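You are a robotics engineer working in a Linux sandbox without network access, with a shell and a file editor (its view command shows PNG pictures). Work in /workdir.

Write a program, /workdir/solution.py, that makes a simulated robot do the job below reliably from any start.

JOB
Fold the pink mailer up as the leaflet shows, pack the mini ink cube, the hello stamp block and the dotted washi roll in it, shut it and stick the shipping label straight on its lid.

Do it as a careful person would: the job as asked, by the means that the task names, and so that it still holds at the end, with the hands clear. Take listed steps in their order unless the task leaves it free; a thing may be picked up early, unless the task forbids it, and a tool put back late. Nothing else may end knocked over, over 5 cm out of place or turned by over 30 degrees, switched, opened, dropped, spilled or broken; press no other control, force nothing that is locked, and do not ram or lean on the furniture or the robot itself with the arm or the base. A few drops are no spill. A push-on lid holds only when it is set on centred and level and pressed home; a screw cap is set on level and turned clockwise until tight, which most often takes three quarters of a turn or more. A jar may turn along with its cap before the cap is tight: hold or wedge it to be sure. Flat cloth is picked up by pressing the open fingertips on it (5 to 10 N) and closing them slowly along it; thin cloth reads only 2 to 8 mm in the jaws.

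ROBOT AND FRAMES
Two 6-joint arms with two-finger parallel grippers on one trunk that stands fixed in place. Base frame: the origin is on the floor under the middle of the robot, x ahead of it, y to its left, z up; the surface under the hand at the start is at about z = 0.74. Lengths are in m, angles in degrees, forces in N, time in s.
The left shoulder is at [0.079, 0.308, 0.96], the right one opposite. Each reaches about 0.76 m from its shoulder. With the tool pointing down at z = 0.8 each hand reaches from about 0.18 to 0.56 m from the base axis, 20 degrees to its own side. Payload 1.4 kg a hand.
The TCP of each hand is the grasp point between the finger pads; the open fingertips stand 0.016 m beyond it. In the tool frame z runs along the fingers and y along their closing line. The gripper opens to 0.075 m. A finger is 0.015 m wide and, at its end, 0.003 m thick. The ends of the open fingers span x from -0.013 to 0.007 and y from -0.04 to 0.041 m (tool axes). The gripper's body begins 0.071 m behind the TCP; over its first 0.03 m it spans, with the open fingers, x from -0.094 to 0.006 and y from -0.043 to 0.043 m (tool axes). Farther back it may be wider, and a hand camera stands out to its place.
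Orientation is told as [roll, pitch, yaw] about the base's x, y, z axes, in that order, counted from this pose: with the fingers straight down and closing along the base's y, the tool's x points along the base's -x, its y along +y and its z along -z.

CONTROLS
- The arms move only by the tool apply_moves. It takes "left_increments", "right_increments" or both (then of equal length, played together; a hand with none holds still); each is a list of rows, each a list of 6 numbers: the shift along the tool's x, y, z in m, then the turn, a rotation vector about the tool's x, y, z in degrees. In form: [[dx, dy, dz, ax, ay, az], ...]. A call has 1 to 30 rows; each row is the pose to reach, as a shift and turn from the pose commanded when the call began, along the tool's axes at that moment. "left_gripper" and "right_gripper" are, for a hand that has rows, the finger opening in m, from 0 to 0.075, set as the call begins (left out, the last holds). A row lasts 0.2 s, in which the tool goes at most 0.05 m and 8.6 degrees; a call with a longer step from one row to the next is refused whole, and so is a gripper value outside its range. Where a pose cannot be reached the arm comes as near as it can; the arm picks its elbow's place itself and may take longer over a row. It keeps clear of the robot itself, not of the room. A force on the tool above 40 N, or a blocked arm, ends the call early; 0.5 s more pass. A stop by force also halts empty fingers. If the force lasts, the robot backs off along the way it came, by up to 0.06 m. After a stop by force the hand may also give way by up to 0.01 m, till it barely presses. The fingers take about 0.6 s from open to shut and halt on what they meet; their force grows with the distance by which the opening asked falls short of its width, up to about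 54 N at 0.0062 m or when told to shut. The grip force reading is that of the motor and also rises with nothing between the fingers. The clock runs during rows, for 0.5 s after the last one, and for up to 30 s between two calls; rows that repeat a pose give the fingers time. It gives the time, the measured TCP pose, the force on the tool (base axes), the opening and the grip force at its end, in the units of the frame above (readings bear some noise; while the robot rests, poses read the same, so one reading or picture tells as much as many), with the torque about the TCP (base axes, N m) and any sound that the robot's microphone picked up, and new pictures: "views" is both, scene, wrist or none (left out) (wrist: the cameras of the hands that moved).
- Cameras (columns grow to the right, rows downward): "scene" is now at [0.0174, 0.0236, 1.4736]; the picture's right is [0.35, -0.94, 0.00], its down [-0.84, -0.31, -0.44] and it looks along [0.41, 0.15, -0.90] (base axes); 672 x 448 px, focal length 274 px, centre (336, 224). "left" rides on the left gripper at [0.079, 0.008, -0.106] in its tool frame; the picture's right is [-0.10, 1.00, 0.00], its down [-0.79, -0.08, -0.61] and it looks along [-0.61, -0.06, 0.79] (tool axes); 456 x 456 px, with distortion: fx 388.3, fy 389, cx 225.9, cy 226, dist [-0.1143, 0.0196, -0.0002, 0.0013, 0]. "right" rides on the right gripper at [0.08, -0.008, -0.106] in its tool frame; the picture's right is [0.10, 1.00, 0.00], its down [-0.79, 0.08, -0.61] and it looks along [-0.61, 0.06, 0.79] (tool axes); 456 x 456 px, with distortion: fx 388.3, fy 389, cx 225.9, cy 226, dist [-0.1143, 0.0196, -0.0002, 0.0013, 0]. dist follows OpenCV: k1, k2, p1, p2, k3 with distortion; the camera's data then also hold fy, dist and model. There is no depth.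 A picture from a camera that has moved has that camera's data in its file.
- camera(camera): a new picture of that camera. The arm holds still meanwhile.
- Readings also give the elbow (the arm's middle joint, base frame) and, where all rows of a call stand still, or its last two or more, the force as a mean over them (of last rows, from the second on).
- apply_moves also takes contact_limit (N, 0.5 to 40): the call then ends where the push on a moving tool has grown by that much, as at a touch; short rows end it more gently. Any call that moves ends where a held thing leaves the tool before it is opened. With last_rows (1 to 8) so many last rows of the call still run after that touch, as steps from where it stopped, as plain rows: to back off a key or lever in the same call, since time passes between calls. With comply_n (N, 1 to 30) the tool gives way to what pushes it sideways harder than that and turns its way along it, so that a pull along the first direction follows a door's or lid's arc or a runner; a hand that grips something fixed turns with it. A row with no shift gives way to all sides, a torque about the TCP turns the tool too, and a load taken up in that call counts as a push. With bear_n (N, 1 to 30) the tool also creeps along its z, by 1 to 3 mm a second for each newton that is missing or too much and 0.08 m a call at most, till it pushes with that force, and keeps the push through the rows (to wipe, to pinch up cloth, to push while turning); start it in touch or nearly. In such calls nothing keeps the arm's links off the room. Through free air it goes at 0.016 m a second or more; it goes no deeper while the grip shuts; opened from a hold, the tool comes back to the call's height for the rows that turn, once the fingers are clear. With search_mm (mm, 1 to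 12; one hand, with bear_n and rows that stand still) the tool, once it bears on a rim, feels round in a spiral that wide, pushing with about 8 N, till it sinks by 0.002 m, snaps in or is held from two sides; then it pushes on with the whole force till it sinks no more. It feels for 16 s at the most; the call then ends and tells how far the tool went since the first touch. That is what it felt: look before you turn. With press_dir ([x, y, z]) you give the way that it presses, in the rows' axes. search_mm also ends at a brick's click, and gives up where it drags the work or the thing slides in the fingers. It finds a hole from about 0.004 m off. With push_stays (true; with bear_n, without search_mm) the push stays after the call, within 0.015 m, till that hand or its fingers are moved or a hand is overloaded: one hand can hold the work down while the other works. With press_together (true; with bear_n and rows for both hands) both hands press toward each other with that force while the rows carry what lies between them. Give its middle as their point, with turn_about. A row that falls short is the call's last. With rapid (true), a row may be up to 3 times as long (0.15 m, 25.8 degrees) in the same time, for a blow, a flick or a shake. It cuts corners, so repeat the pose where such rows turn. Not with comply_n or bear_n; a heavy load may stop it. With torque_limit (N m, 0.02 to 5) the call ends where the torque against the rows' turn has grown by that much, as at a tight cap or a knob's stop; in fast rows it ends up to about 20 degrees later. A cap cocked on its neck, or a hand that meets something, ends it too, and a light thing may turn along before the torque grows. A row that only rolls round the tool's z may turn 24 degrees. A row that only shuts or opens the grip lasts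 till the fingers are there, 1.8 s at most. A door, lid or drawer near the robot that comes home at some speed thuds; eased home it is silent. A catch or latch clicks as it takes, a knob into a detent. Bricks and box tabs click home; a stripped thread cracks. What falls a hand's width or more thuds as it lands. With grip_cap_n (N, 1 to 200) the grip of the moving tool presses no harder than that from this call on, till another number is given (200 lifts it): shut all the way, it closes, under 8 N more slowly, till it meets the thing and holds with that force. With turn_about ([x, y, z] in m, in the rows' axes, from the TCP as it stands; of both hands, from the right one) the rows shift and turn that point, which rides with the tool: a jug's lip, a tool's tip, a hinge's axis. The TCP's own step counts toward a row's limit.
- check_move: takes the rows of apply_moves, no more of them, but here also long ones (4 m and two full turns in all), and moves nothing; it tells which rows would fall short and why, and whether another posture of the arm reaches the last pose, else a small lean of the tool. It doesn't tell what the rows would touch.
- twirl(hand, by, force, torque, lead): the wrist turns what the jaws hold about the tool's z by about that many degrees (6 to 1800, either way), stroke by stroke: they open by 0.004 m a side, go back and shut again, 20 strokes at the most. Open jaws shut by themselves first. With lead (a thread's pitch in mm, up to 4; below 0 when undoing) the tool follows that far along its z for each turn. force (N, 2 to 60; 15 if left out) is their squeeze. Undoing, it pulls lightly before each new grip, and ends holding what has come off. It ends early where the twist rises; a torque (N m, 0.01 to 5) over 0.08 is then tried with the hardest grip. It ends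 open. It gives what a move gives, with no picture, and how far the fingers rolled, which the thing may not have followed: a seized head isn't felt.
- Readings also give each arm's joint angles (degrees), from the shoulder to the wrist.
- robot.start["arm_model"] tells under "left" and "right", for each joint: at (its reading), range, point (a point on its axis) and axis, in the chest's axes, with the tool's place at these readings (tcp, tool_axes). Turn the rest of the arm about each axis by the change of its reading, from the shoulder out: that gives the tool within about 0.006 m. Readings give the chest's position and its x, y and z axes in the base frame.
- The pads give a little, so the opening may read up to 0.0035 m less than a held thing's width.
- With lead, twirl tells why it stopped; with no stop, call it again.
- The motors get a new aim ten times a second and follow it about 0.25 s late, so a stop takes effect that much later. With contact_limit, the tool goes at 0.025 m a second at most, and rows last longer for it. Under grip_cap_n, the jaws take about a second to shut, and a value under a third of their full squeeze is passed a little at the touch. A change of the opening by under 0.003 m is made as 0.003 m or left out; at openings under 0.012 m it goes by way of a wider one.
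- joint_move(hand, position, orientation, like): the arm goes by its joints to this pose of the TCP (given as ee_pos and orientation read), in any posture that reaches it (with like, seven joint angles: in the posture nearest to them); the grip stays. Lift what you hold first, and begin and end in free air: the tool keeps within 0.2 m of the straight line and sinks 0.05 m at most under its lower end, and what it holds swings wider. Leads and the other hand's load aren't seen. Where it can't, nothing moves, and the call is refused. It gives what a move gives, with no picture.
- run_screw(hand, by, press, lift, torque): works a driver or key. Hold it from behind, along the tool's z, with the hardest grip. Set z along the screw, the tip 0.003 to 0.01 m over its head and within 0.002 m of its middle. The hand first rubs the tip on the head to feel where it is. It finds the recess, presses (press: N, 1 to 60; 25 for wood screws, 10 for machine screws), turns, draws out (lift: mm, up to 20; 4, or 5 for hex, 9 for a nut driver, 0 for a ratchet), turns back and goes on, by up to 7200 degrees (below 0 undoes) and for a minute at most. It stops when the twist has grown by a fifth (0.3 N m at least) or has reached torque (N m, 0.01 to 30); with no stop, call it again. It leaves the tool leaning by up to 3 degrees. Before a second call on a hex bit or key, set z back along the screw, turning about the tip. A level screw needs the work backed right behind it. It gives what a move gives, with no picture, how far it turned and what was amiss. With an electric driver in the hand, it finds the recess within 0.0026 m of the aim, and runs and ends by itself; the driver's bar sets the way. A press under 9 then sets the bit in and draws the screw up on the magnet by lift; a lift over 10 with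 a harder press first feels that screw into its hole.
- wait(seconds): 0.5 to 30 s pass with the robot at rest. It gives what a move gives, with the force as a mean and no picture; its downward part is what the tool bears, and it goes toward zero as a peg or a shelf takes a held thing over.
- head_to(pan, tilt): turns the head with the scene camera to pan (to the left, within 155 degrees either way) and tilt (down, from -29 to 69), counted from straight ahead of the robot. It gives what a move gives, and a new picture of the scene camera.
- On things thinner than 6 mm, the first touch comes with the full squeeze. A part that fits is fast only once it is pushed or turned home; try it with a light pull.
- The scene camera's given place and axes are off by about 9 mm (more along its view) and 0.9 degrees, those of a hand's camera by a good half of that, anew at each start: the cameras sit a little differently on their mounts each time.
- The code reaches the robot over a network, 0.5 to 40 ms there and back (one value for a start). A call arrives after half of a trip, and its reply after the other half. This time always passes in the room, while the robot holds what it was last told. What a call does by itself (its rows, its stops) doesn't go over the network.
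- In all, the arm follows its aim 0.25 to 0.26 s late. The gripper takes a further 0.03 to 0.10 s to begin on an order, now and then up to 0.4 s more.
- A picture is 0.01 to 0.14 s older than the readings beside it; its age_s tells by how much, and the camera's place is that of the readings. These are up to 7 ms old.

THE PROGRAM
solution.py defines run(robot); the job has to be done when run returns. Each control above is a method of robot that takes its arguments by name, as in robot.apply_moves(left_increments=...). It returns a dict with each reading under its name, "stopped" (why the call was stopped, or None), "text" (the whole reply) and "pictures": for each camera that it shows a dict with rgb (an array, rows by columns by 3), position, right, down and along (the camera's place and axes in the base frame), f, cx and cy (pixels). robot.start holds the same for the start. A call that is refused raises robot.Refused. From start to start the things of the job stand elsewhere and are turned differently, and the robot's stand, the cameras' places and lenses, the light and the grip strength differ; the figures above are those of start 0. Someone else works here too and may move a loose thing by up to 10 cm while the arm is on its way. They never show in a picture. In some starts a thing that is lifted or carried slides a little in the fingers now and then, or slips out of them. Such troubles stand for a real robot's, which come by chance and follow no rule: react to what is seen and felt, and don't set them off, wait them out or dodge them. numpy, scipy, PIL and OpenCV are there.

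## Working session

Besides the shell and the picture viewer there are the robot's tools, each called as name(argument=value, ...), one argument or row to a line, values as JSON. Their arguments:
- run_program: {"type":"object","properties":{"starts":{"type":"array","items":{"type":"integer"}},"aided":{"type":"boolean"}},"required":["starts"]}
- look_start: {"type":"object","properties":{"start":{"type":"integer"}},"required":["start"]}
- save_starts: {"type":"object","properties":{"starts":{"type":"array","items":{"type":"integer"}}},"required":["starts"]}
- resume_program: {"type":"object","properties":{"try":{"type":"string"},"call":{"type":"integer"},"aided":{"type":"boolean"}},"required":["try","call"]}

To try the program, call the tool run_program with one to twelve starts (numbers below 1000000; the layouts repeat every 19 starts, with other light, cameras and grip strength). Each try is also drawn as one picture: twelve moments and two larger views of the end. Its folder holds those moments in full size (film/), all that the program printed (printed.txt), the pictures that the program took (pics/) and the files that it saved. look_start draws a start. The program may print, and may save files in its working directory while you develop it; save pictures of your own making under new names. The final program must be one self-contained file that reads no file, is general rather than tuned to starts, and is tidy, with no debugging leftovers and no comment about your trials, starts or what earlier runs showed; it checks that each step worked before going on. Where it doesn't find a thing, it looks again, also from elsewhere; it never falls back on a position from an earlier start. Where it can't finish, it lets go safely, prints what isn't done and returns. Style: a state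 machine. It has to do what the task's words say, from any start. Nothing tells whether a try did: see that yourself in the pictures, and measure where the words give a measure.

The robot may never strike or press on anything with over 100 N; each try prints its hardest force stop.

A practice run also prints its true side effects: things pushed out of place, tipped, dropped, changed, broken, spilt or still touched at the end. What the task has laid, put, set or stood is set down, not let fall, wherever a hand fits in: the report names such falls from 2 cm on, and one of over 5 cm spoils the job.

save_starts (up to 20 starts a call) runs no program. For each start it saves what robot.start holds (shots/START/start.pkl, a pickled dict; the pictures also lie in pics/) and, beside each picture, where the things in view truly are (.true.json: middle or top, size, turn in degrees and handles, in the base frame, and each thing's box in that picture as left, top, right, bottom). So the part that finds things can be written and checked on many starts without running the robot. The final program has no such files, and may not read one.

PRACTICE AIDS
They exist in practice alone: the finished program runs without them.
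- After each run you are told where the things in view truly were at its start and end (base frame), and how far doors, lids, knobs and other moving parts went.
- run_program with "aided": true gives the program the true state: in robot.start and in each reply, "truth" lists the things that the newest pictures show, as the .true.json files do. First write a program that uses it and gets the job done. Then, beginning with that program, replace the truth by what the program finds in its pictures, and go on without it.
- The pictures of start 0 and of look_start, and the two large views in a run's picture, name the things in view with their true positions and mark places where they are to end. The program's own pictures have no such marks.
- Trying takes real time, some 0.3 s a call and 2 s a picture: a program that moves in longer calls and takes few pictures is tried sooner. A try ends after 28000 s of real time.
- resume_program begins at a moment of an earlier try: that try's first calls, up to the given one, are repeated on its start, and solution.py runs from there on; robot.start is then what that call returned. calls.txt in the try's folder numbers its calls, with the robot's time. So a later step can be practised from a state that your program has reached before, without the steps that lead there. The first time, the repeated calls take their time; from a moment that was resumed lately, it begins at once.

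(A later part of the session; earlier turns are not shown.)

```bash
cd /workdir && cp -r src old/src_121 && dev/py - <<'E'
import sys; sys.path.insert(0,'dev'); from ed import *
sub('''np.maximum((178 - nearest) / 2, 2 * raised * (174 - nearest))''','''np.maximum((180 - nearest) / 2, 2 * raised * (178 - nearest))''')
sub('''0.6 * np.abs(x - 355)''','''0.6 * np.abs(x - 359)''')
sub('''        self.walls, self.fixed, self.parked = None, None, {}
''','''        self.base = skin([lattice(*BASE_PLATE)], 16)
        self.walls, self.fixed, self.parked = None, None, {}
''')
sub('''    def roomiest(self, poses, gap, force):
        """The pose for pressing down in which the hand is clearest of its limits, the room and the other arm.
        The robot also keeps the pose that is asked for, which lies deeper, well away from its base."""
        name, other, body = self.name, OTHER[self.name], self.body
        points, base = np.vstack([self.room.fixed, self.room.other_arm(name)]), skin([lattice(*BASE_PLATE)], 16)
        other_chain = body.chain(other, body.joints(other))

        def room(pose):
            q, spare = body.joints_for(name, self.world(pose))
            asked = Chain(name, q + give_for(name, q, -force * EZ))
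            upper_arm = skin(arm_lumps(name, asked, gap)[-1:], 20)
            return min(spare, clearance(name, body.chain(name, q), gap, points), clearance(name, asked, gap, base) - 13,
                       clearance(other, other_chain, body.gap(other), upper_arm))

        return max(poses, key=room)
''','''    def roomiest(self, poses, gap, force):
        """The pose for pressing down in which the hand is clearest of its limits, the room and the other arm."""
        name, other, body = self.name, OTHER[self.name], self.body
        points = np.vstack([self.room.fixed, self.room.other_arm(name)])
        other_chain = body.chain(other, body.joints(other))

        def room(pose):
            q, spare = body.joints_for(name, self.world(pose))
            asked = Chain(name, q + give_for(name, q, -force * EZ))
            upper_arm = skin(arm_lumps(name, asked, gap)[-1:], 20)
            return min(spare, clearance(name, body.chain(name, q), gap, points),
                       clearance(name, asked, gap, self.room.base) - BASE_MARGIN,
                       clearance(other, other_chain, body.gap(other), upper_arm))

        return max(poses, key=room)

    def off_the_base(self, pose, push=(0, 0, 0)):
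        """A pose in the world, with the hand leant forward if it would come near the robot's base."""
        def is_clear(pose):
            q = self.body.joints_for(self.name, pose)[0]
            asked = Chain(self.name, q + give_for(self.name, q, push))
            return clearance(self.name, asked, 0, self.room.base) > BASE_MARGIN + 1

        return next(filter(is_clear, (tipped(pose, tilt * EY) for tilt in range(7))), pose)
''')
sub('''        return max((frame(pose[:3, 3], turn(tilt * EX) @ pose[:3, :3]) for tilt in (0, 6, 12, 18)), key=room)''',
'''        return max((tipped(pose, tilt * EX) for tilt in (0, 6, 12, 18)), key=room)''')
sub('''        self.room.travel(self.name, self.world(pose), gap)''','''        self.room.travel(self.name, self.off_the_base(self.world(pose)), gap)''')
sub('''        self.at_work = True
        self.body.move(self.name, *map(self.world, poses), push=np.array(push, float) @ self.axes().T, **options)''',
'''        self.at_work, push = True, np.array(push, float) @ self.axes().T
        poses = map(self.off_the_base, map(self.world, poses), np.resize(push, (len(poses), 3)))
        self.body.move(self.name, *poses, push=push, **options)''')
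sub('''BOOTH_WALLS = 574.0  # to either side of the mat's middle
''','''BOOTH_WALLS = 574.0  # to either side of the mat's middle
BASE_MARGIN = 13.0  # how far from its base the robot keeps the pose that is asked for
''')
E
grep -n "def shifted" -A4 src/10_geometry.py; grep -n "push=\[" src/58_strokes.py
```

```text
95:def shifted(pose, shift):
96-    return frame(shift) @ pose
97-
98-
99-def blend(a, b, share):
95:    hand.go(*map(pose, up), push=[push(angle, force, 1) for angle in up])
98:    hand.go(*map(pose, down), pose(20, 10), push=[push(angle, force * (angle - 20) / 28, 0) for angle in down])
147:            hand.go(*map(pose, part), push=[push(angle) + extra for angle in part])
294:    hand.go(*[pose(13, 58)] * 5, pose(13, 64), push=[(0, -push, 0) for push in (2, 1.3, 0.8, 0.4, 0, 0)])
```

```bash
cd /workdir && dev/py - <<'E'
import sys; sys.path.insert(0,'dev'); from ed import *
sub('''    return frame(shift) @ pose

''','''    return frame(shift) @ pose


def tipped(pose, rotvec):
    return frame(pose[:3, 3], turn(rotvec) @ pose[:3, :3])

''')
E
dev/py dev/build.py dev from=121.237:391 until=pack
```

```text
(no output)
```

resume_program(
  try="121_start237",
  call=391,
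  aided=true,
)

```text
start 237: the program ran to its end; ended at 612 s after 57 calls; force stops 0; side effects: km box front is still touched; picture: runs/122_start237/film.png
truly, at the start (base frame, m): pink mailer middle [0.394, 0.002, 0.75], turned -89.0 degrees; mini ink cube middle [0.301, 0.192, 0.758], turned -7.0 degrees; pink mailer inside top [0.398, 0.002, 0.752], turned -89.0 degrees; hello stamp block middle [0.609, 0.216, 0.758], turned 114.0 degrees; dotted washi roll middle [0.438, 0.296, 0.757], turned -146.0 degrees; shipping label middle [0.49, -0.312, 0.824], turned -89.0 degrees; pink mailer left inner wall middle [0.392, 0.171, 0.75], turned to -0.0 degrees (shut 90.0, open 0.0); pink mailer left wall top middle [0.392, 0.142, 0.75], turned to -0.0 degrees (shut 90.0, open 0.0); pink mailer left front ear middle [0.316, 0.103, 0.75], turned to -0.0 degrees (shut 90.0, open 0.0); pink mailer left outer wall middle [0.393, 0.112, 0.75], turned to 0.0 degrees (shut 90.0, open 0.0); pink mailer left back ear middle [0.469, 0.105, 0.75], turned to 0.0 degrees (shut 90.0, open 0.0); pink mailer front wall middle [0.317, 0.001, 0.75], turned to 0.0 degrees (shut 90.0, open 0.0); pink mailer left lid wing middle [0.548, 0.095, 0.75], turned to 0.0 degrees (shut 90.0, open 0.0); pink mailer back wall middle [0.473, 0.003, 0.75], turned to -0.0 degrees (shut 90.0, open 0.0); green project mat middle [0.469, 0.003, 0.744], turned -89.0 degrees; label feeder middle [0.535, -0.311, 0.786], turned -89.0 degrees
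truly, at the end (base frame, m): pink mailer middle [0.346, 0.012, 0.75], turned -91.0 degrees; pink mailer inside top [0.35, 0.012, 0.752], turned -91.0 degrees; hello stamp block middle [0.613, 0.269, 0.758], turned -180.0 degrees; pink mailer right wall top middle [0.345, -0.068, 0.804], turned to 86.5 degrees (shut 90.0, open 0.0); pink mailer front wall middle [0.295, 0.013, 0.777], turned to 90.0 degrees (shut 90.0, open 0.0); pink mailer left wall top middle [0.348, 0.092, 0.803], turned to 92.5 degrees (shut 90.0, open 0.0); pink mailer left inner wall middle [0.348, 0.089, 0.778], turned to 86.7 degrees (shut 90.0, open 0.0); pink mailer right lid wing middle [0.396, -0.08, 0.854], turned to 0.4 degrees (shut 90.0, open 0.0); pink mailer left outer wall middle [0.348, 0.096, 0.777], turned to 89.5 degrees (shut 90.0, open 0.0); pink mailer right inner wall middle [0.345, -0.064, 0.778], turned to 92.7 degrees (shut 90.0, open 0.0); pink mailer right outer wall middle [0.344, -0.071, 0.777], turned to 89.5 degrees (shut 90.0, open 0.0); pink mailer right back ear middle [0.374, -0.069, 0.776], turned to 89.4 degrees (shut 90.0, open 0.0); pink mailer lid middle [0.398, 0.011, 0.853], turned to 0.8 degrees (shut 90.0, open 0.0); pink mailer back wall middle [0.398, 0.011, 0.777], turned to 89.4 degrees (shut 90.0, open 0.0); pink mailer left lid wing middle [0.4, 0.102, 0.854], turned to 0.0 degrees (shut 90.0, open 0.0); pink mailer tuck flap middle [0.397, 0.011, 0.926], turned to 1.1 degrees (shut 90.0, open 0.0)
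truly, parts that move: pink mailer left inner wall turns from 90 (shut) to 0 (open) degrees: -0 at the start, -0 to 110.1 on the way, 86.7 at the end; pink mailer left wall top turns from 90 (shut) to 0 (open) degrees: -0 at the start, -0 to 99.3 on the way, 92.5 at the end; pink mailer left front ear turns from 90 (shut) to 0 (open) degrees: -0 at the start, -0 to 153.3 on the way, 89.4 at the end; pink mailer left outer wall turns from 90 (shut) to 0 (open) degrees: 0 at the start, 0 to 90.5 on the way, 89.5 at the end; pink mailer left back ear turns from 90 (shut) to 0 (open) degrees: 0 at the start, -24.5 to 153 on the way, 89.4 at the end; pink mailer front wall turns from 90 (shut) to 0 (open) degrees: 0 at the start, 0 to 90 on the way, 90 at the end; pink mailer left lid wing turns from 90 (shut) to 0 (open) degrees: 0 at the start, 0 to 0 on the way, 0 at the end; pink mailer back wall turns from 90 (shut) to 0 (open) degrees: -0 at the start, -0.1 to 146.8 on the way, 89.4 at the end
```

```bash
cd /workdir && dev/py dev/build.py final && wc solution.py && grep -nE "open\(|pickle|truth|imwrite|print\(" solution.py; awk 'length>120' solution.py | wc -l; md5sum solution.py; cp solution.py old/final_123.py; ls runs | sed 's/.*start//' | sort -n | uniq | tail -15 | tr '\n' ' '
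```

```text
  2688  15155 125747 solution.py
2645:        print("The mailer is folded, packed, shut and labelled.")
2667:        print("Not done:", ", ".join(part for state, part in self.PARTS.items() if state not in self.history))
2678:            print(f"{self.state}: {trouble}")
0
76bce3c80df262bcbd76df1061983ff3  solution.py
232 233 234 235 236 237 238 239 240 241 242 243 244 245 246 
```

run_program(
  starts=[247,248,249,250,251,252,253,254,255,256,257,258],
)

```text
start 247: the program ran to its end; ended at 1051 s after 723 calls; force stops 0; side effects: none; picture: runs/123_start247/film.png
truly, at the start (base frame, m): pink mailer middle [0.348, 0.098, 0.75], turned -86.0 degrees; mini ink cube middle [0.437, 0.487, 0.758], turned -99.0 degrees; pink mailer inside top [0.352, 0.098, 0.752], turned -86.0 degrees; hello stamp block middle [0.502, 0.32, 0.758], turned 161.0 degrees; dotted washi roll middle [0.361, 0.406, 0.757], turned 118.0 degrees; shipping label middle [0.397, -0.196, 0.824], turned -90.0 degrees; pink mailer right front ear middle [0.279, -0.01, 0.75], turned to -0.0 degrees (shut 90.0, open 0.0); pink mailer left inner wall middle [0.336, 0.266, 0.75], turned to -0.0 degrees (shut 90.0, open 0.0); pink mailer right outer wall middle [0.356, -0.012, 0.75], turned to 0.0 degrees (shut 90.0, open 0.0); pink mailer left wall top middle [0.338, 0.237, 0.75], turned to -0.0 degrees (shut 90.0, open 0.0); pink mailer right wall top middle [0.359, -0.041, 0.75], turned to -0.0 degrees (shut 90.0, open 0.0); pink mailer front wall middle [0.271, 0.092, 0.75], turned to 0.0 degrees (shut 90.0, open 0.0); pink mailer right inner wall middle [0.361, -0.07, 0.75], turned to -0.0 degrees (shut 90.0, open 0.0); pink mailer left outer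 wall middle [0.34, 0.208, 0.75], turned to 0.0 degrees (shut 90.0, open 0.0); pink mailer left front ear middle [0.264, 0.194, 0.75], turned to -0.0 degrees (shut 90.0, open 0.0); pink mailer left back ear middle [0.417, 0.206, 0.75], turned to 0.0 degrees (shut 90.0, open 0.0)
truly, at the end (base frame, m): shipping label middle [0.353, 0.098, 0.803], turned -90.0 degrees; label feeder middle [0.442, -0.196, 0.786], turned -90.0 degrees; pink mailer left wall top middle [0.358, 0.199, 0.804], turned to 86.6 degrees (shut 90.0, open 0.0); pink mailer left inner wall middle [0.358, 0.195, 0.778], turned to 92.6 degrees (shut 90.0, open 0.0); pink mailer lid middle [0.357, 0.119, 0.801], turned to 91.4 degrees (shut 90.0, open 0.0); pink mailer front wall middle [0.304, 0.12, 0.777], turned to 89.2 degrees (shut 90.0, open 0.0); pink mailer tuck flap middle [0.307, 0.12, 0.776], turned to 88.1 degrees (shut 90.0, open 0.0); pink mailer back wall middle [0.407, 0.117, 0.777], turned to 91.2 degrees (shut 90.0, open 0.0); green project mat middle [0.383, 0.12, 0.744], turned -90.0 degrees; pink mailer right wall top middle [0.354, 0.038, 0.804], turned to 89.2 degrees (shut 90.0, open 0.0); pink mailer right outer wall middle [0.354, 0.035, 0.777], turned to 89.5 degrees (shut 90.0, open 0.0); pink mailer right inner wall middle [0.354, 0.042, 0.778], turned to 90.0 degrees (shut 90.0, open 0.0)
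truly, parts that move: pink mailer right front ear turns from 90 (shut) to 0 (open) degrees: -0 at the start, -0 to 156.2 on the way, 89.6 at the end; pink mailer left inner wall turns from 90 (shut) to 0 (open) degrees: -0 at the start, -0 to 110 on the way, 92.6 at the end; pink mailer right outer wall turns from 90 (shut) to 0 (open) degrees: 0 at the start, 0 to 90.5 on the way, 89.5 at the end; pink mailer left wall top turns from 90 (shut) to 0 (open) degrees: -0 at the start, -0 to 99.3 on the way, 86.6 at the end; pink mailer right wall top turns from 90 (shut) to 0 (open) degrees: -0 at the start, -0.2 to 98.8 on the way, 89.2 at the end; pink mailer front wall turns from 90 (shut) to 0 (open) degrees: 0 at the start, 0 to 91.3 on the way, 89.2 at the end; pink mailer right inner wall turns from 90 (shut) to 0 (open) degrees: -0 at the start, -0 to 109.4 on the way, 90 at the end; pink mailer left outer wall turns from 90 (shut) to 0 (open) degrees: 0 at the start, 0 to 90.5 on the way, 89.5 at the end
The mailer is folded, packed, shut and labelled.

start 248: the program ran to its end; ended at 1027 s after 689 calls; force stops 0; side effects: none; picture: runs/123_start248/film.png
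truly, at the start (base frame, m): pink mailer middle [0.352, 0.001, 0.75], turned -89.0 degrees; mini ink cube middle [0.571, 0.204, 0.758], turned 100.0 degrees; pink mailer inside top [0.356, 0.001, 0.752], turned -89.0 degrees; hello stamp block middle [0.514, 0.273, 0.758], turned 81.0 degrees; dotted washi roll middle [0.395, 0.386, 0.757], turned 137.0 degrees; shipping label middle [0.446, -0.313, 0.824], turned -89.0 degrees; pink mailer front wall middle [0.274, 0.0, 0.75], turned to 0.0 degrees (shut 90.0, open 0.0); pink mailer right front ear middle [0.277, -0.102, 0.75], turned to -0.0 degrees (shut 90.0, open 0.0); pink mailer right outer wall middle [0.353, -0.109, 0.75], turned to 0.0 degrees (shut 90.0, open 0.0); pink mailer right wall top middle [0.354, -0.139, 0.75], turned to -0.0 degrees (shut 90.0, open 0.0); pink mailer right inner wall middle [0.354, -0.168, 0.75], turned to -0.0 degrees (shut 90.0, open 0.0); pink mailer left front ear middle [0.274, 0.102, 0.75], turned to -0.0 degrees (shut 90.0, open 0.0); pink mailer right back ear middle [0.43, -0.1, 0.75], turned to 0.0 degrees (shut 90.0, open 0.0); pink mailer back wall middle [0.43, 0.002, 0.75], turned to -0.0 degrees (shut 90.0, open 0.0); green project mat middle [0.427, 0.002, 0.744], turned -89.0 degrees; pink mailer left outer wall middle [0.351, 0.111, 0.75], turned to 0.0 degrees (shut 90.0, open 0.0)
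truly, at the end (base frame, m): shipping label middle [0.352, -0.019, 0.803], turned -89.0 degrees; label feeder middle [0.492, -0.312, 0.786], turned -89.0 degrees; pink mailer left wall top middle [0.351, 0.081, 0.804], turned to 88.5 degrees (shut 90.0, open 0.0); pink mailer left outer wall middle [0.351, 0.085, 0.777], turned to 89.5 degrees (shut 90.0, open 0.0); pink mailer right wall top middle [0.354, -0.079, 0.804], turned to 89.2 degrees (shut 90.0, open 0.0); pink mailer left inner wall middle [0.351, 0.078, 0.778], turned to 90.7 degrees (shut 90.0, open 0.0); pink mailer right outer wall middle [0.354, -0.082, 0.777], turned to 89.5 degrees (shut 90.0, open 0.0); pink mailer right inner wall middle [0.354, -0.075, 0.778], turned to 90.0 degrees (shut 90.0, open 0.0)
truly, parts that move: pink mailer front wall turns from 90 (shut) to 0 (open) degrees: 0 at the start, 0 to 91.4 on the way, 89.3 at the end; pink mailer right front ear turns from 90 (shut) to 0 (open) degrees: -0 at the start, -0 to 154.2 on the way, 89.4 at the end; pink mailer right outer wall turns from 90 (shut) to 0 (open) degrees: 0 at the start, 0 to 90.5 on the way, 89.5 at the end; pink mailer right wall top turns from 90 (shut) to 0 (open) degrees: -0 at the start, -0.2 to 99.2 on the way, 89.2 at the end; pink mailer right inner wall turns from 90 (shut) to 0 (open) degrees: -0 at the start, -0 to 109.5 on the way, 90 at the end; pink mailer left front ear turns from 90 (shut) to 0 (open) degrees: -0 at the start, -0 to 153.4 on the way, 89.4 at the end; pink mailer right back ear turns from 90 (shut) to 0 (open) degrees: 0 at the start, -0.8 to 153.8 on the way, 89.5 at the end; pink mailer back wall turns from 90 (shut) to 0 (open) degrees: -0 at the start, -0 to 142.2 on the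 way, 91.2 at the end
The mailer is folded, packed, shut and labelled.

start 249: the program ran to its end; ended at 1100 s after 768 calls; force stops 0; side effects: none; picture: runs/123_start249/film.png
truly, at the start (base frame, m): pink mailer middle [0.341, 0.043, 0.75], turned -93.0 degrees; mini ink cube middle [0.498, 0.384, 0.758], turned -16.0 degrees; pink mailer inside top [0.345, 0.043, 0.752], turned -93.0 degrees; hello stamp block middle [0.541, 0.198, 0.758], turned -128.0 degrees; dotted washi roll middle [0.28, 0.331, 0.757], turned 128.0 degrees; shipping label middle [0.396, -0.226, 0.824], turned -89.0 degrees; pink mailer right front ear middle [0.26, -0.055, 0.75], turned to -0.0 degrees (shut 90.0, open 0.0); pink mailer right outer wall middle [0.336, -0.067, 0.75], turned to 0.0 degrees (shut 90.0, open 0.0); pink mailer right wall top middle [0.335, -0.097, 0.75], turned to -0.0 degrees (shut 90.0, open 0.0); pink mailer front wall middle [0.263, 0.047, 0.75], turned to 0.0 degrees (shut 90.0, open 0.0); pink mailer right inner wall middle [0.333, -0.125, 0.75], turned to -0.0 degrees (shut 90.0, open 0.0); pink mailer left inner wall middle [0.349, 0.212, 0.75], turned to -0.0 degrees (shut 90.0, open 0.0); pink mailer right back ear middle [0.413, -0.063, 0.75], turned to 0.0 degrees (shut 90.0, open 0.0); pink mailer left wall top middle [0.348, 0.183, 0.75], turned to -0.0 degrees (shut 90.0, open 0.0); pink mailer back wall middle [0.419, 0.04, 0.75], turned to -0.0 degrees (shut 90.0, open 0.0); green project mat middle [0.374, 0.088, 0.744], turned -89.0 degrees
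truly, at the end (base frame, m): shipping label middle [0.363, 0.071, 0.803], turned -90.0 degrees; label feeder middle [0.442, -0.225, 0.786], turned -89.0 degrees; pink mailer left wall top middle [0.36, 0.172, 0.804], turned to 90.0 degrees (shut 90.0, open 0.0); pink mailer left outer wall middle [0.36, 0.175, 0.777], turned to 89.5 degrees (shut 90.0, open 0.0); pink mailer left inner wall middle [0.36, 0.168, 0.778], turned to 89.2 degrees (shut 90.0, open 0.0); pink mailer lid middle [0.36, 0.092, 0.801], turned to 91.4 degrees (shut 90.0, open 0.0); pink mailer front wall middle [0.308, 0.091, 0.777], turned to 89.2 degrees (shut 90.0, open 0.0); pink mailer tuck flap middle [0.311, 0.091, 0.776], turned to 88.1 degrees (shut 90.0, open 0.0); pink mailer right wall top middle [0.36, 0.011, 0.804], turned to 85.3 degrees (shut 90.0, open 0.0); pink mailer back wall middle [0.411, 0.092, 0.777], turned to 91.3 degrees (shut 90.0, open 0.0); pink mailer right outer wall middle [0.36, 0.008, 0.777], turned to 89.5 degrees (shut 90.0, open 0.0); green project mat middle [0.374, 0.089, 0.744], turned -89.0 degrees; pink mailer right inner wall middle [0.36, 0.015, 0.778], turned to 93.9 degrees (shut 90.0, open 0.0)
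truly, parts that move: pink mailer right front ear turns from 90 (shut) to 0 (open) degrees: -0 at the start, -0 to 154.6 on the way, 89.4 at the end; pink mailer right outer wall turns from 90 (shut) to 0 (open) degrees: 0 at the start, 0 to 90.5 on the way, 89.5 at the end; pink mailer right wall top turns from 90 (shut) to 0 (open) degrees: -0 at the start, -0.2 to 99.5 on the way, 85.3 at the end; pink mailer front wall turns from 90 (shut) to 0 (open) degrees: 0 at the start, 0 to 91.4 on the way, 89.2 at the end; pink mailer right inner wall turns from 90 (shut) to 0 (open) degrees: -0 at the start, -0 to 107.3 on the way, 93.9 at the end; pink mailer left inner wall turns from 90 (shut) to 0 (open) degrees: -0 at the start, -0 to 109.9 on the way, 89.2 at the end; pink mailer right back ear turns from 90 (shut) to 0 (open) degrees: 0 at the start, -1.1 to 153.8 on the way, 89.8 at the end; pink mailer left wall top turns from 90 (shut) to 0 (open) degrees: -0 at the start, -0 to 96.5 on the way, 90 at the end
The mailer is folded, packed, shut and labelled.

start 250: the program ran to its end; ended at 1115 s after 771 calls; force stops 0; side effects: none; picture: runs/123_start250/film.png
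truly, at the start (base frame, m): pink mailer middle [0.244, 0.058, 0.75], turned -89.0 degrees; mini ink cube middle [0.448, 0.404, 0.758], turned -136.0 degrees; pink mailer inside top [0.248, 0.058, 0.752], turned -89.0 degrees; hello stamp block middle [0.343, 0.413, 0.758], turned -12.0 degrees; dotted washi roll middle [0.476, 0.325, 0.757], turned -48.0 degrees; shipping label middle [0.339, -0.256, 0.824], turned -89.0 degrees; pink mailer back wall middle [0.322, 0.059, 0.75], turned to -0.0 degrees (shut 90.0, open 0.0); pink mailer right outer wall middle [0.246, -0.052, 0.75], turned to 0.0 degrees (shut 90.0, open 0.0); pink mailer right back ear middle [0.322, -0.044, 0.75], turned to 0.0 degrees (shut 90.0, open 0.0); green project mat middle [0.319, 0.059, 0.744], turned -89.0 degrees; pink mailer right wall top middle [0.246, -0.082, 0.75], turned to -0.0 degrees (shut 90.0, open 0.0); pink mailer front wall middle [0.167, 0.057, 0.75], turned to 0.0 degrees (shut 90.0, open 0.0); pink mailer right front ear middle [0.169, -0.046, 0.75], turned to -0.0 degrees (shut 90.0, open 0.0); pink mailer lid middle [0.399, 0.06, 0.75], turned to -0.0 degrees (shut 90.0, open 0.0); pink mailer right inner wall middle [0.247, -0.111, 0.75], turned to -0.0 degrees (shut 90.0, open 0.0); pink mailer right lid wing middle [0.401, -0.031, 0.75], turned to 0.0 degrees (shut 90.0, open 0.0)
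truly, at the end (base frame, m): pink mailer middle [0.359, 0.098, 0.75], turned -91.0 degrees; shipping label middle [0.361, 0.079, 0.803], turned -91.0 degrees; label feeder middle [0.385, -0.255, 0.786], turned -89.0 degrees; pink mailer left wall top middle [0.361, 0.178, 0.804], turned to 85.4 degrees (shut 90.0, open 0.0); pink mailer left outer wall middle [0.361, 0.181, 0.777], turned to 89.5 degrees (shut 90.0, open 0.0); pink mailer left inner wall middle [0.361, 0.174, 0.778], turned to 93.8 degrees (shut 90.0, open 0.0); pink mailer lid middle [0.36, 0.098, 0.801], turned to 91.4 degrees (shut 90.0, open 0.0); pink mailer front wall middle [0.307, 0.099, 0.777], turned to 89.2 degrees (shut 90.0, open 0.0); pink mailer tuck flap middle [0.31, 0.099, 0.776], turned to 88.1 degrees (shut 90.0, open 0.0); pink mailer back wall middle [0.41, 0.096, 0.777], turned to 91.3 degrees (shut 90.0, open 0.0); pink mailer right wall top middle [0.357, 0.017, 0.803], turned to 91.0 degrees (shut 90.0, open 0.0)
truly, parts that move: pink mailer back wall turns from 90 (shut) to 0 (open) degrees: -0 at the start, -0 to 143.8 on the way, 91.3 at the end; pink mailer right outer wall turns from 90 (shut) to 0 (open) degrees: 0 at the start, 0 to 90.5 on the way, 89.5 at the end; pink mailer right back ear turns from 90 (shut) to 0 (open) degrees: 0 at the start, -4.2 to 156.2 on the way, 90 at the end; pink mailer right wall top turns from 90 (shut) to 0 (open) degrees: -0 at the start, -0.3 to 99.4 on the way, 91 at the end; pink mailer front wall turns from 90 (shut) to 0 (open) degrees: 0 at the start, 0 to 91.4 on the way, 89.2 at the end; pink mailer right front ear turns from 90 (shut) to 0 (open) degrees: -0 at the start, -0 to 153.7 on the way, 89.4 at the end; pink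 mailer lid turns from 90 (shut) to 0 (open) degrees: -0 at the start, -8.3 to 91.5 on the way, 91.4 at the end; pink mailer right inner wall turns from 90 (shut) to 0 (open) degrees: -0 at the start, -0 to 110.6 on the way, 88.2 at the end
The mailer is folded, packed, shut and labelled.

start 251: the program ran to its end; ended at 1083 s after 755 calls; force stops 0; side effects: none; picture: runs/123_start251/film.png
truly, at the start (base frame, m): pink mailer middle [0.295, 0.103, 0.75], turned -90.0 degrees; mini ink cube middle [0.412, 0.479, 0.758], turned 32.0 degrees; pink mailer inside top [0.299, 0.103, 0.752], turned -90.0 degrees; hello stamp block middle [0.394, 0.366, 0.758], turned 89.0 degrees; dotted washi roll middle [0.526, 0.377, 0.757], turned -125.0 degrees; shipping label middle [0.385, -0.212, 0.824], turned -90.0 degrees; pink mailer right outer wall middle [0.295, -0.007, 0.75], turned to 0.0 degrees (shut 90.0, open 0.0); pink mailer right front ear middle [0.218, 0.001, 0.75], turned to -0.0 degrees (shut 90.0, open 0.0); pink mailer right wall top middle [0.295, -0.037, 0.75], turned to -0.0 degrees (shut 90.0, open 0.0); pink mailer right inner wall middle [0.295, -0.066, 0.75], turned to -0.0 degrees (shut 90.0, open 0.0); pink mailer front wall middle [0.217, 0.103, 0.75], turned to 0.0 degrees (shut 90.0, open 0.0); pink mailer right back ear middle [0.371, 0.0, 0.75], turned to 0.0 degrees (shut 90.0, open 0.0); pink mailer back wall middle [0.373, 0.103, 0.75], turned to -0.0 degrees (shut 90.0, open 0.0); green project mat middle [0.37, 0.103, 0.744], turned -90.0 degrees; pink mailer right lid wing middle [0.45, 0.011, 0.75], turned to 0.0 degrees (shut 90.0, open 0.0); pink mailer left front ear middle [0.218, 0.205,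 0.75], turned to -0.0 degrees (shut 90.0, open 0.0)
truly, at the end (base frame, m): shipping label middle [0.363, 0.087, 0.803], turned -90.0 degrees; label feeder middle [0.431, -0.212, 0.786], turned -90.0 degrees; pink mailer left wall top middle [0.362, 0.186, 0.804], turned to 88.2 degrees (shut 90.0, open 0.0); pink mailer left inner wall middle [0.362, 0.182, 0.778], turned to 91.0 degrees (shut 90.0, open 0.0); pink mailer lid middle [0.362, 0.106, 0.801], turned to 91.4 degrees (shut 90.0, open 0.0); pink mailer front wall middle [0.309, 0.107, 0.777], turned to 89.2 degrees (shut 90.0, open 0.0); pink mailer tuck flap middle [0.312, 0.107, 0.776], turned to 88.1 degrees (shut 90.0, open 0.0); pink mailer back wall middle [0.412, 0.105, 0.777], turned to 91.3 degrees (shut 90.0, open 0.0); green project mat middle [0.37, 0.103, 0.744], turned -90.0 degrees; pink mailer right wall top middle [0.36, 0.026, 0.804], turned to 90.1 degrees (shut 90.0, open 0.0); pink mailer right outer wall middle [0.36, 0.022, 0.777], turned to 89.5 degrees (shut 90.0, open 0.0); pink mailer right inner wall middle [0.36, 0.029, 0.778], turned to 89.1 degrees (shut 90.0, open 0.0)
truly, parts that move: pink mailer right outer wall turns from 90 (shut) to 0 (open) degrees: 0 at the start, -0.1 to 90.5 on the way, 89.5 at the end; pink mailer right front ear turns from 90 (shut) to 0 (open) degrees: -0 at the start, -0 to 154.8 on the way, 89.5 at the end; pink mailer right wall top turns from 90 (shut) to 0 (open) degrees: -0 at the start, -0.2 to 98.7 on the way, 90.1 at the end; pink mailer right inner wall turns from 90 (shut) to 0 (open) degrees: -0 at the start, -0 to 110.1 on the way, 89.1 at the end; pink mailer front wall turns from 90 (shut) to 0 (open) degrees: 0 at the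 start, 0 to 91.4 on the way, 89.2 at the end; pink mailer right back ear turns from 90 (shut) to 0 (open) degrees: 0 at the start, -10.8 to 154 on the way, 90.1 at the end; pink mailer back wall turns from 90 (shut) to 0 (open) degrees: -0 at the start, -0 to 147.2 on the way, 91.3 at the end; pink mailer right lid wing turns from 90 (shut) to 0 (open) degrees: 0 at the start, 0 to 159 on the way, 94.4 at the end
The mailer is folded, packed, shut and labelled.

start 252: the program ran to its end; ended at 1143 s after 794 calls; force stops 2, the hardest at 40 N; side effects: none; picture: runs/123_start252/film.png
truly, at the start (base frame, m): pink mailer middle [0.287, -0.031, 0.75], turned -90.0 degrees; mini ink cube middle [0.496, 0.133, 0.758], turned -40.0 degrees; pink mailer inside top [0.291, -0.031, 0.752], turned -90.0 degrees; hello stamp block middle [0.27, 0.34, 0.758], turned 53.0 degrees; dotted washi roll middle [0.304, 0.22, 0.757], turned 138.0 degrees; shipping label middle [0.378, -0.345, 0.824], turned -90.0 degrees; pink mailer right back ear middle [0.364, -0.133, 0.75], turned to 0.0 degrees (shut 90.0, open 0.0); pink mailer right outer wall middle [0.287, -0.141, 0.75], turned to 0.0 degrees (shut 90.0, open 0.0); pink mailer back wall middle [0.365, -0.03, 0.75], turned to -0.0 degrees (shut 90.0, open 0.0); green project mat middle [0.362, -0.03, 0.744], turned -90.0 degrees; pink mailer right wall top middle [0.287, -0.17, 0.75], turned to -0.0 degrees (shut 90.0, open 0.0); pink mailer left inner wall middle [0.287, 0.138, 0.75], turned to -0.0 degrees (shut 90.0, open 0.0); pink mailer right inner wall middle [0.287, -0.199, 0.75], turned to -0.0 degrees (shut 90.0, open 0.0); pink mailer left wall top middle [0.287, 0.109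, 0.75], turned to -0.0 degrees (shut 90.0, open 0.0); pink mailer right front ear middle [0.211, -0.133, 0.75], turned to -0.0 degrees (shut 90.0, open 0.0); pink mailer right lid wing middle [0.442, -0.121, 0.75], turned to 0.0 degrees (shut 90.0, open 0.0)
truly, at the end (base frame, m): shipping label middle [0.371, -0.048, 0.803], turned -90.0 degrees; label feeder middle [0.424, -0.345, 0.786], turned -90.0 degrees; pink mailer right wall top middle [0.373, -0.107, 0.804], turned to 85.4 degrees (shut 90.0, open 0.0); pink mailer left wall top middle [0.375, 0.053, 0.804], turned to 86.8 degrees (shut 90.0, open 0.0); pink mailer right outer wall middle [0.373, -0.11, 0.777], turned to 89.5 degrees (shut 90.0, open 0.0); pink mailer right inner wall middle [0.373, -0.103, 0.778], turned to 93.8 degrees (shut 90.0, open 0.0); pink mailer left inner wall middle [0.375, 0.05, 0.778], turned to 92.5 degrees (shut 90.0, open 0.0)
truly, parts that move: pink mailer right back ear turns from 90 (shut) to 0 (open) degrees: 0 at the start, -8 to 155 on the way, 90 at the end; pink mailer right outer wall turns from 90 (shut) to 0 (open) degrees: 0 at the start, 0 to 90.5 on the way, 89.5 at the end; pink mailer back wall turns from 90 (shut) to 0 (open) degrees: -0 at the start, -0 to 146 on the way, 91.2 at the end; pink mailer right wall top turns from 90 (shut) to 0 (open) degrees: -0 at the start, -0.2 to 98.8 on the way, 85.4 at the end; pink mailer left inner wall turns from 90 (shut) to 0 (open) degrees: -0 at the start, -0 to 110.5 on the way, 92.5 at the end; pink mailer right inner wall turns from 90 (shut) to 0 (open) degrees: -0 at the start, -0 to 110 on the way, 93.8 at the end; pink mailer left wall top turns from 90 (shut) to 0 (open) degrees: -0 at the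 start, -0 to 98.4 on the way, 86.8 at the end; pink mailer right front ear turns from 90 (shut) to 0 (open) degrees: -0 at the start, -0 to 156.2 on the way, 89.4 at the end
The mailer is folded, packed, shut and labelled.

start 253: the program ran to its end; ended at 1026 s after 707 calls; force stops 0; side effects: none; picture: runs/123_start253/film.png
truly, at the start (base frame, m): pink mailer middle [0.377, 0.034, 0.75], turned 155.0 degrees; mini ink cube middle [0.418, 0.385, 0.758], turned -140.0 degrees; pink mailer inside top [0.376, 0.03, 0.752], turned 155.0 degrees; hello stamp block middle [0.264, 0.382, 0.758], turned 72.0 degrees; dotted washi roll middle [0.537, 0.18, 0.757], turned -10.0 degrees; shipping label middle [0.396, -0.29, 0.824], turned -89.0 degrees; pink mailer right back ear middle [0.252, 0.008, 0.75], turned to 0.0 degrees (shut 90.0, open 0.0); pink mailer right lid wing middle [0.229, -0.068, 0.75], turned to 0.0 degrees (shut 90.0, open 0.0); pink mailer back wall middle [0.344, -0.037, 0.75], turned to -0.0 degrees (shut 90.0, open 0.0); pink mailer right outer wall middle [0.278, 0.081, 0.75], turned to 0.0 degrees (shut 90.0, open 0.0); pink mailer right wall top middle [0.251, 0.093, 0.75], turned to -0.0 degrees (shut 90.0, open 0.0); pink mailer lid middle [0.311, -0.106, 0.75], turned to -0.0 degrees (shut 90.0, open 0.0); pink mailer right inner wall middle [0.225, 0.106, 0.75], turned to -0.0 degrees (shut 90.0, open 0.0); green project mat middle [0.374, 0.024, 0.744], turned -89.0 degrees; pink mailer right front ear middle [0.318, 0.147, 0.75], turned to -0.0 degrees (shut 90.0, open 0.0); pink mailer tuck flap middle [0.28, -0.172, 0.75], turned to -0.0 degrees (shut 90.0, open 0.0)
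truly, at the end (base frame, m): shipping label middle [0.355, 0.016, 0.803], turned -87.0 degrees; label feeder middle [0.442, -0.289, 0.786], turned -89.0 degrees; pink mailer left wall top middle [0.347, 0.116, 0.803], turned to 93.7 degrees (shut 90.0, open 0.0); pink mailer left inner wall middle [0.347, 0.113, 0.777], turned to 85.5 degrees (shut 90.0, open 0.0); pink mailer right wall top middle [0.353, -0.044, 0.803], turned to 94.0 degrees (shut 90.0, open 0.0); pink mailer right outer wall middle [0.353, -0.047, 0.777], turned to 89.5 degrees (shut 90.0, open 0.0); pink mailer right inner wall middle [0.353, -0.04, 0.777], turned to 85.2 degrees (shut 90.0, open 0.0); pink mailer right lid wing middle [0.353, -0.034, 0.782], turned to 94.5 degrees (shut 90.0, open 0.0)
truly, parts that move: pink mailer right back ear turns from 90 (shut) to 0 (open) degrees: 0 at the start, -9.6 to 155.4 on the way, 90.1 at the end; pink mailer right lid wing turns from 90 (shut) to 0 (open) degrees: 0 at the start, 0 to 159.1 on the way, 94.5 at the end; pink mailer back wall turns from 90 (shut) to 0 (open) degrees: -0 at the start, -0 to 146.9 on the way, 91.2 at the end; pink mailer right outer wall turns from 90 (shut) to 0 (open) degrees: 0 at the start, 0 to 90.5 on the way, 89.5 at the end; pink mailer right wall top turns from 90 (shut) to 0 (open) degrees: -0 at the start, -0.2 to 99.3 on the way, 94 at the end; pink mailer lid turns from 90 (shut) to 0 (open) degrees: -0 at the start, -9.4 to 91.5 on the way, 91.5 at the end; pink mailer right inner wall turns from 90 (shut) to 0 (open) degrees: -0 at the start, -0 to 110.2 on the way, 85.2 at the end; pink mailer right front ear turns from 90 (shut) to 0 (open) degrees: -0 at the start, -0 to 154.5 on the way, 89.4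 at the end
The mailer is folded, packed, shut and labelled.

start 254: the program ran to its end; ended at 1179 s after 835 calls; force stops 0; side effects: none; picture: runs/123_start254/film.png
truly, at the start (base frame, m): pink mailer middle [0.256, 0.02, 0.75], turned -91.0 degrees; mini ink cube middle [0.497, 0.242, 0.758], turned 91.0 degrees; pink mailer inside top [0.26, 0.02, 0.752], turned -91.0 degrees; hello stamp block middle [0.347, 0.23, 0.758], turned -2.0 degrees; dotted washi roll middle [0.482, 0.12, 0.757], turned -74.0 degrees; shipping label middle [0.343, -0.296, 0.824], turned -91.0 degrees; pink mailer left wall top middle [0.257, 0.16, 0.75], turned to -0.0 degrees (shut 90.0, open 0.0); pink mailer left inner wall middle [0.257, 0.189, 0.75], turned to -0.0 degrees (shut 90.0, open 0.0); pink mailer left back ear middle [0.333, 0.122, 0.75], turned to 0.0 degrees (shut 90.0, open 0.0); pink mailer left outer wall middle [0.257, 0.13, 0.75], turned to 0.0 degrees (shut 90.0, open 0.0); pink mailer right outer wall middle [0.255, -0.09, 0.75], turned to 0.0 degrees (shut 90.0, open 0.0); pink mailer right wall top middle [0.255, -0.12, 0.75], turned to -0.0 degrees (shut 90.0, open 0.0); pink mailer right back ear middle [0.331, -0.083, 0.75], turned to 0.0 degrees (shut 90.0, open 0.0); pink mailer right inner wall middle [0.254, -0.149, 0.75], turned to -0.0 degrees (shut 90.0, open 0.0); pink mailer left lid wing middle [0.412, 0.11, 0.75], turned to 0.0 degrees (shut 90.0, open 0.0); pink mailer right front ear middle [0.178, -0.082, 0.75], turned to -0.0 degrees (shut 90.0, open 0.0)
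truly, at the end (base frame, m): shipping label middle [0.368, 0.007, 0.803], turned -91.0 degrees; label feeder middle [0.389, -0.296, 0.786], turned -91.0 degrees; pink mailer left wall top middle [0.371, 0.109, 0.804], turned to 85.9 degrees (shut 90.0, open 0.0); pink mailer left outer wall middle [0.371, 0.112, 0.777], turned to 89.5 degrees (shut 90.0, open 0.0); pink mailer left inner wall middle [0.371, 0.105, 0.778], turned to 93.3 degrees (shut 90.0, open 0.0); pink mailer right wall top middle [0.367, -0.052, 0.803], turned to 93.3 degrees (shut 90.0, open 0.0); pink mailer right outer wall middle [0.366, -0.055, 0.777], turned to 89.5 degrees (shut 90.0, open 0.0); pink mailer right inner wall middle [0.367, -0.048, 0.777], turned to 85.9 degrees (shut 90.0, open 0.0); pink mailer right lid wing middle [0.368, -0.042, 0.782], turned to 94.3 degrees (shut 90.0, open 0.0)
truly, parts that move: pink mailer left wall top turns from 90 (shut) to 0 (open) degrees: -0 at the start, -0 to 98.7 on the way, 85.9 at the end; pink mailer left inner wall turns from 90 (shut) to 0 (open) degrees: -0 at the start, -0 to 110.1 on the way, 93.3 at the end; pink mailer left back ear turns from 90 (shut) to 0 (open) degrees: 0 at the start, -21.8 to 152.9 on the way, 89.5 at the end; pink mailer left outer wall turns from 90 (shut) to 0 (open) degrees: 0 at the start, 0 to 90.5 on the way, 89.5 at the end; pink mailer right outer wall turns from 90 (shut) to 0 (open) degrees: 0 at the start, -0.1 to 90.5 on the way, 89.5 at the end; pink mailer right wall top turns from 90 (shut) to 0 (open) degrees: -0 at the start, -0.2 to 99.3 on the way, 93.3 at the end; pink mailer right back ear turns from 90 (shut) to 0 (open) degrees: 0 at the start, -8 to 154.3 on the way, 90.1 at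 the end; pink mailer right inner wall turns from 90 (shut) to 0 (open) degrees: -0 at the start, -0 to 109.9 on the way, 85.9 at the end
The mailer is folded, packed, shut and labelled.

start 255: the program ran to its end; ended at 1070 s after 736 calls; force stops 0; side effects: none; picture: runs/123_start255/film.png
truly, at the start (base frame, m): pink mailer middle [0.293, -0.016, 0.75], turned -90.0 degrees; mini ink cube middle [0.407, 0.316, 0.758], turned -170.0 degrees; pink mailer inside top [0.297, -0.016, 0.752], turned -90.0 degrees; hello stamp block middle [0.334, 0.298, 0.758], turned -136.0 degrees; dotted washi roll middle [0.516, 0.162, 0.757], turned -178.0 degrees; shipping label middle [0.383, -0.331, 0.824], turned -90.0 degrees; pink mailer right outer wall middle [0.293, -0.126, 0.75], turned to 0.0 degrees (shut 90.0, open 0.0); pink mailer right back ear middle [0.369, -0.118, 0.75], turned to 0.0 degrees (shut 90.0, open 0.0); pink mailer right wall top middle [0.293, -0.156, 0.75], turned to -0.0 degrees (shut 90.0, open 0.0); pink mailer back wall middle [0.371, -0.016, 0.75], turned to -0.0 degrees (shut 90.0, open 0.0); pink mailer left inner wall middle [0.292, 0.153, 0.75], turned to -0.0 degrees (shut 90.0, open 0.0); green project mat middle [0.368, -0.016, 0.744], turned -90.0 degrees; pink mailer right inner wall middle [0.293, -0.185, 0.75], turned to -0.0 degrees (shut 90.0, open 0.0); pink mailer right front ear middle [0.216, -0.118, 0.75], turned to -0.0 degrees (shut 90.0, open 0.0); pink mailer left wall top middle [0.292, 0.124, 0.75], turned to -0.0 degrees (shut 90.0, open 0.0); pink mailer right lid wing middle [0.448, -0.107, 0.75], turned to 0.0 degrees (shut 90.0, open 0.0)
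truly, at the end (base frame, m): pink mailer inside top [0.371, -0.01, 0.752], turned -92.0 degrees; shipping label middle [0.365, -0.029, 0.803], turned -92.0 degrees; label feeder middle [0.429, -0.331, 0.786], turned -90.0 degrees; pink mailer left wall top middle [0.369, 0.07, 0.804], turned to 86.3 degrees (shut 90.0, open 0.0); pink mailer right wall top middle [0.365, -0.09, 0.804], turned to 90.5 degrees (shut 90.0, open 0.0); pink mailer left inner wall middle [0.369, 0.066, 0.778], turned to 92.9 degrees (shut 90.0, open 0.0); pink mailer right outer wall middle [0.365, -0.093, 0.777], turned to 89.5 degrees (shut 90.0, open 0.0); pink mailer right inner wall middle [0.365, -0.086, 0.778], turned to 88.8 degrees (shut 90.0, open 0.0)
truly, parts that move: pink mailer right outer wall turns from 90 (shut) to 0 (open) degrees: 0 at the start, 0 to 90.5 on the way, 89.5 at the end; pink mailer right back ear turns from 90 (shut) to 0 (open) degrees: 0 at the start, -7.8 to 154.9 on the way, 90.1 at the end; pink mailer right wall top turns from 90 (shut) to 0 (open) degrees: -0 at the start, -0.3 to 98.9 on the way, 90.5 at the end; pink mailer back wall turns from 90 (shut) to 0 (open) degrees: -0 at the start, -0 to 145.9 on the way, 91.2 at the end; pink mailer left inner wall turns from 90 (shut) to 0 (open) degrees: -0 at the start, -0 to 110.2 on the way, 92.9 at the end; pink mailer right inner wall turns from 90 (shut) to 0 (open) degrees: -0 at the start, -0 to 110.1 on the way, 88.8 at the end; pink mailer right front ear turns from 90 (shut) to 0 (open) degrees: -0 at the start, -0 to 153.9 on the way, 89.4 at the end; pink mailer left wall top turns from 90 (shut) to 0 (open) degrees: -0 at the start, -0 to 98.8 on the way, 86.3 at the end
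make_room: the washi roll is not where it was
The mailer is folded, packed, shut and labelled.

start 256: the program ran to its end; ended at 1035 s after 715 calls; force stops 0; side effects: none; picture: runs/123_start256/film.png
truly, at the start (base frame, m): pink mailer middle [0.394, 0.002, 0.75], turned -89.0 degrees; mini ink cube middle [0.301, 0.192, 0.758], turned -7.0 degrees; pink mailer inside top [0.398, 0.002, 0.752], turned -89.0 degrees; hello stamp block middle [0.609, 0.216, 0.758], turned 114.0 degrees; dotted washi roll middle [0.438, 0.296, 0.757], turned -146.0 degrees; shipping label middle [0.49, -0.312, 0.824], turned -89.0 degrees; label feeder middle [0.535, -0.311, 0.786], turned -89.0 degrees; pink mailer right inner wall middle [0.397, -0.167, 0.75], turned to -0.0 degrees (shut 90.0, open 0.0); pink mailer right wall top middle [0.396, -0.138, 0.75], turned to -0.0 degrees (shut 90.0, open 0.0); pink mailer right front ear middle [0.319, -0.101, 0.75], turned to -0.0 degrees (shut 90.0, open 0.0); pink mailer right outer wall middle [0.396, -0.108, 0.75], turned to 0.0 degrees (shut 90.0, open 0.0); pink mailer left inner wall middle [0.392, 0.171, 0.75], turned to -0.0 degrees (shut 90.0, open 0.0); pink mailer right back ear middle [0.473, -0.099, 0.75], turned to 0.0 degrees (shut 90.0, open 0.0); pink mailer left wall top middle [0.392, 0.142, 0.75], turned to -0.0 degrees (shut 90.0, open 0.0)
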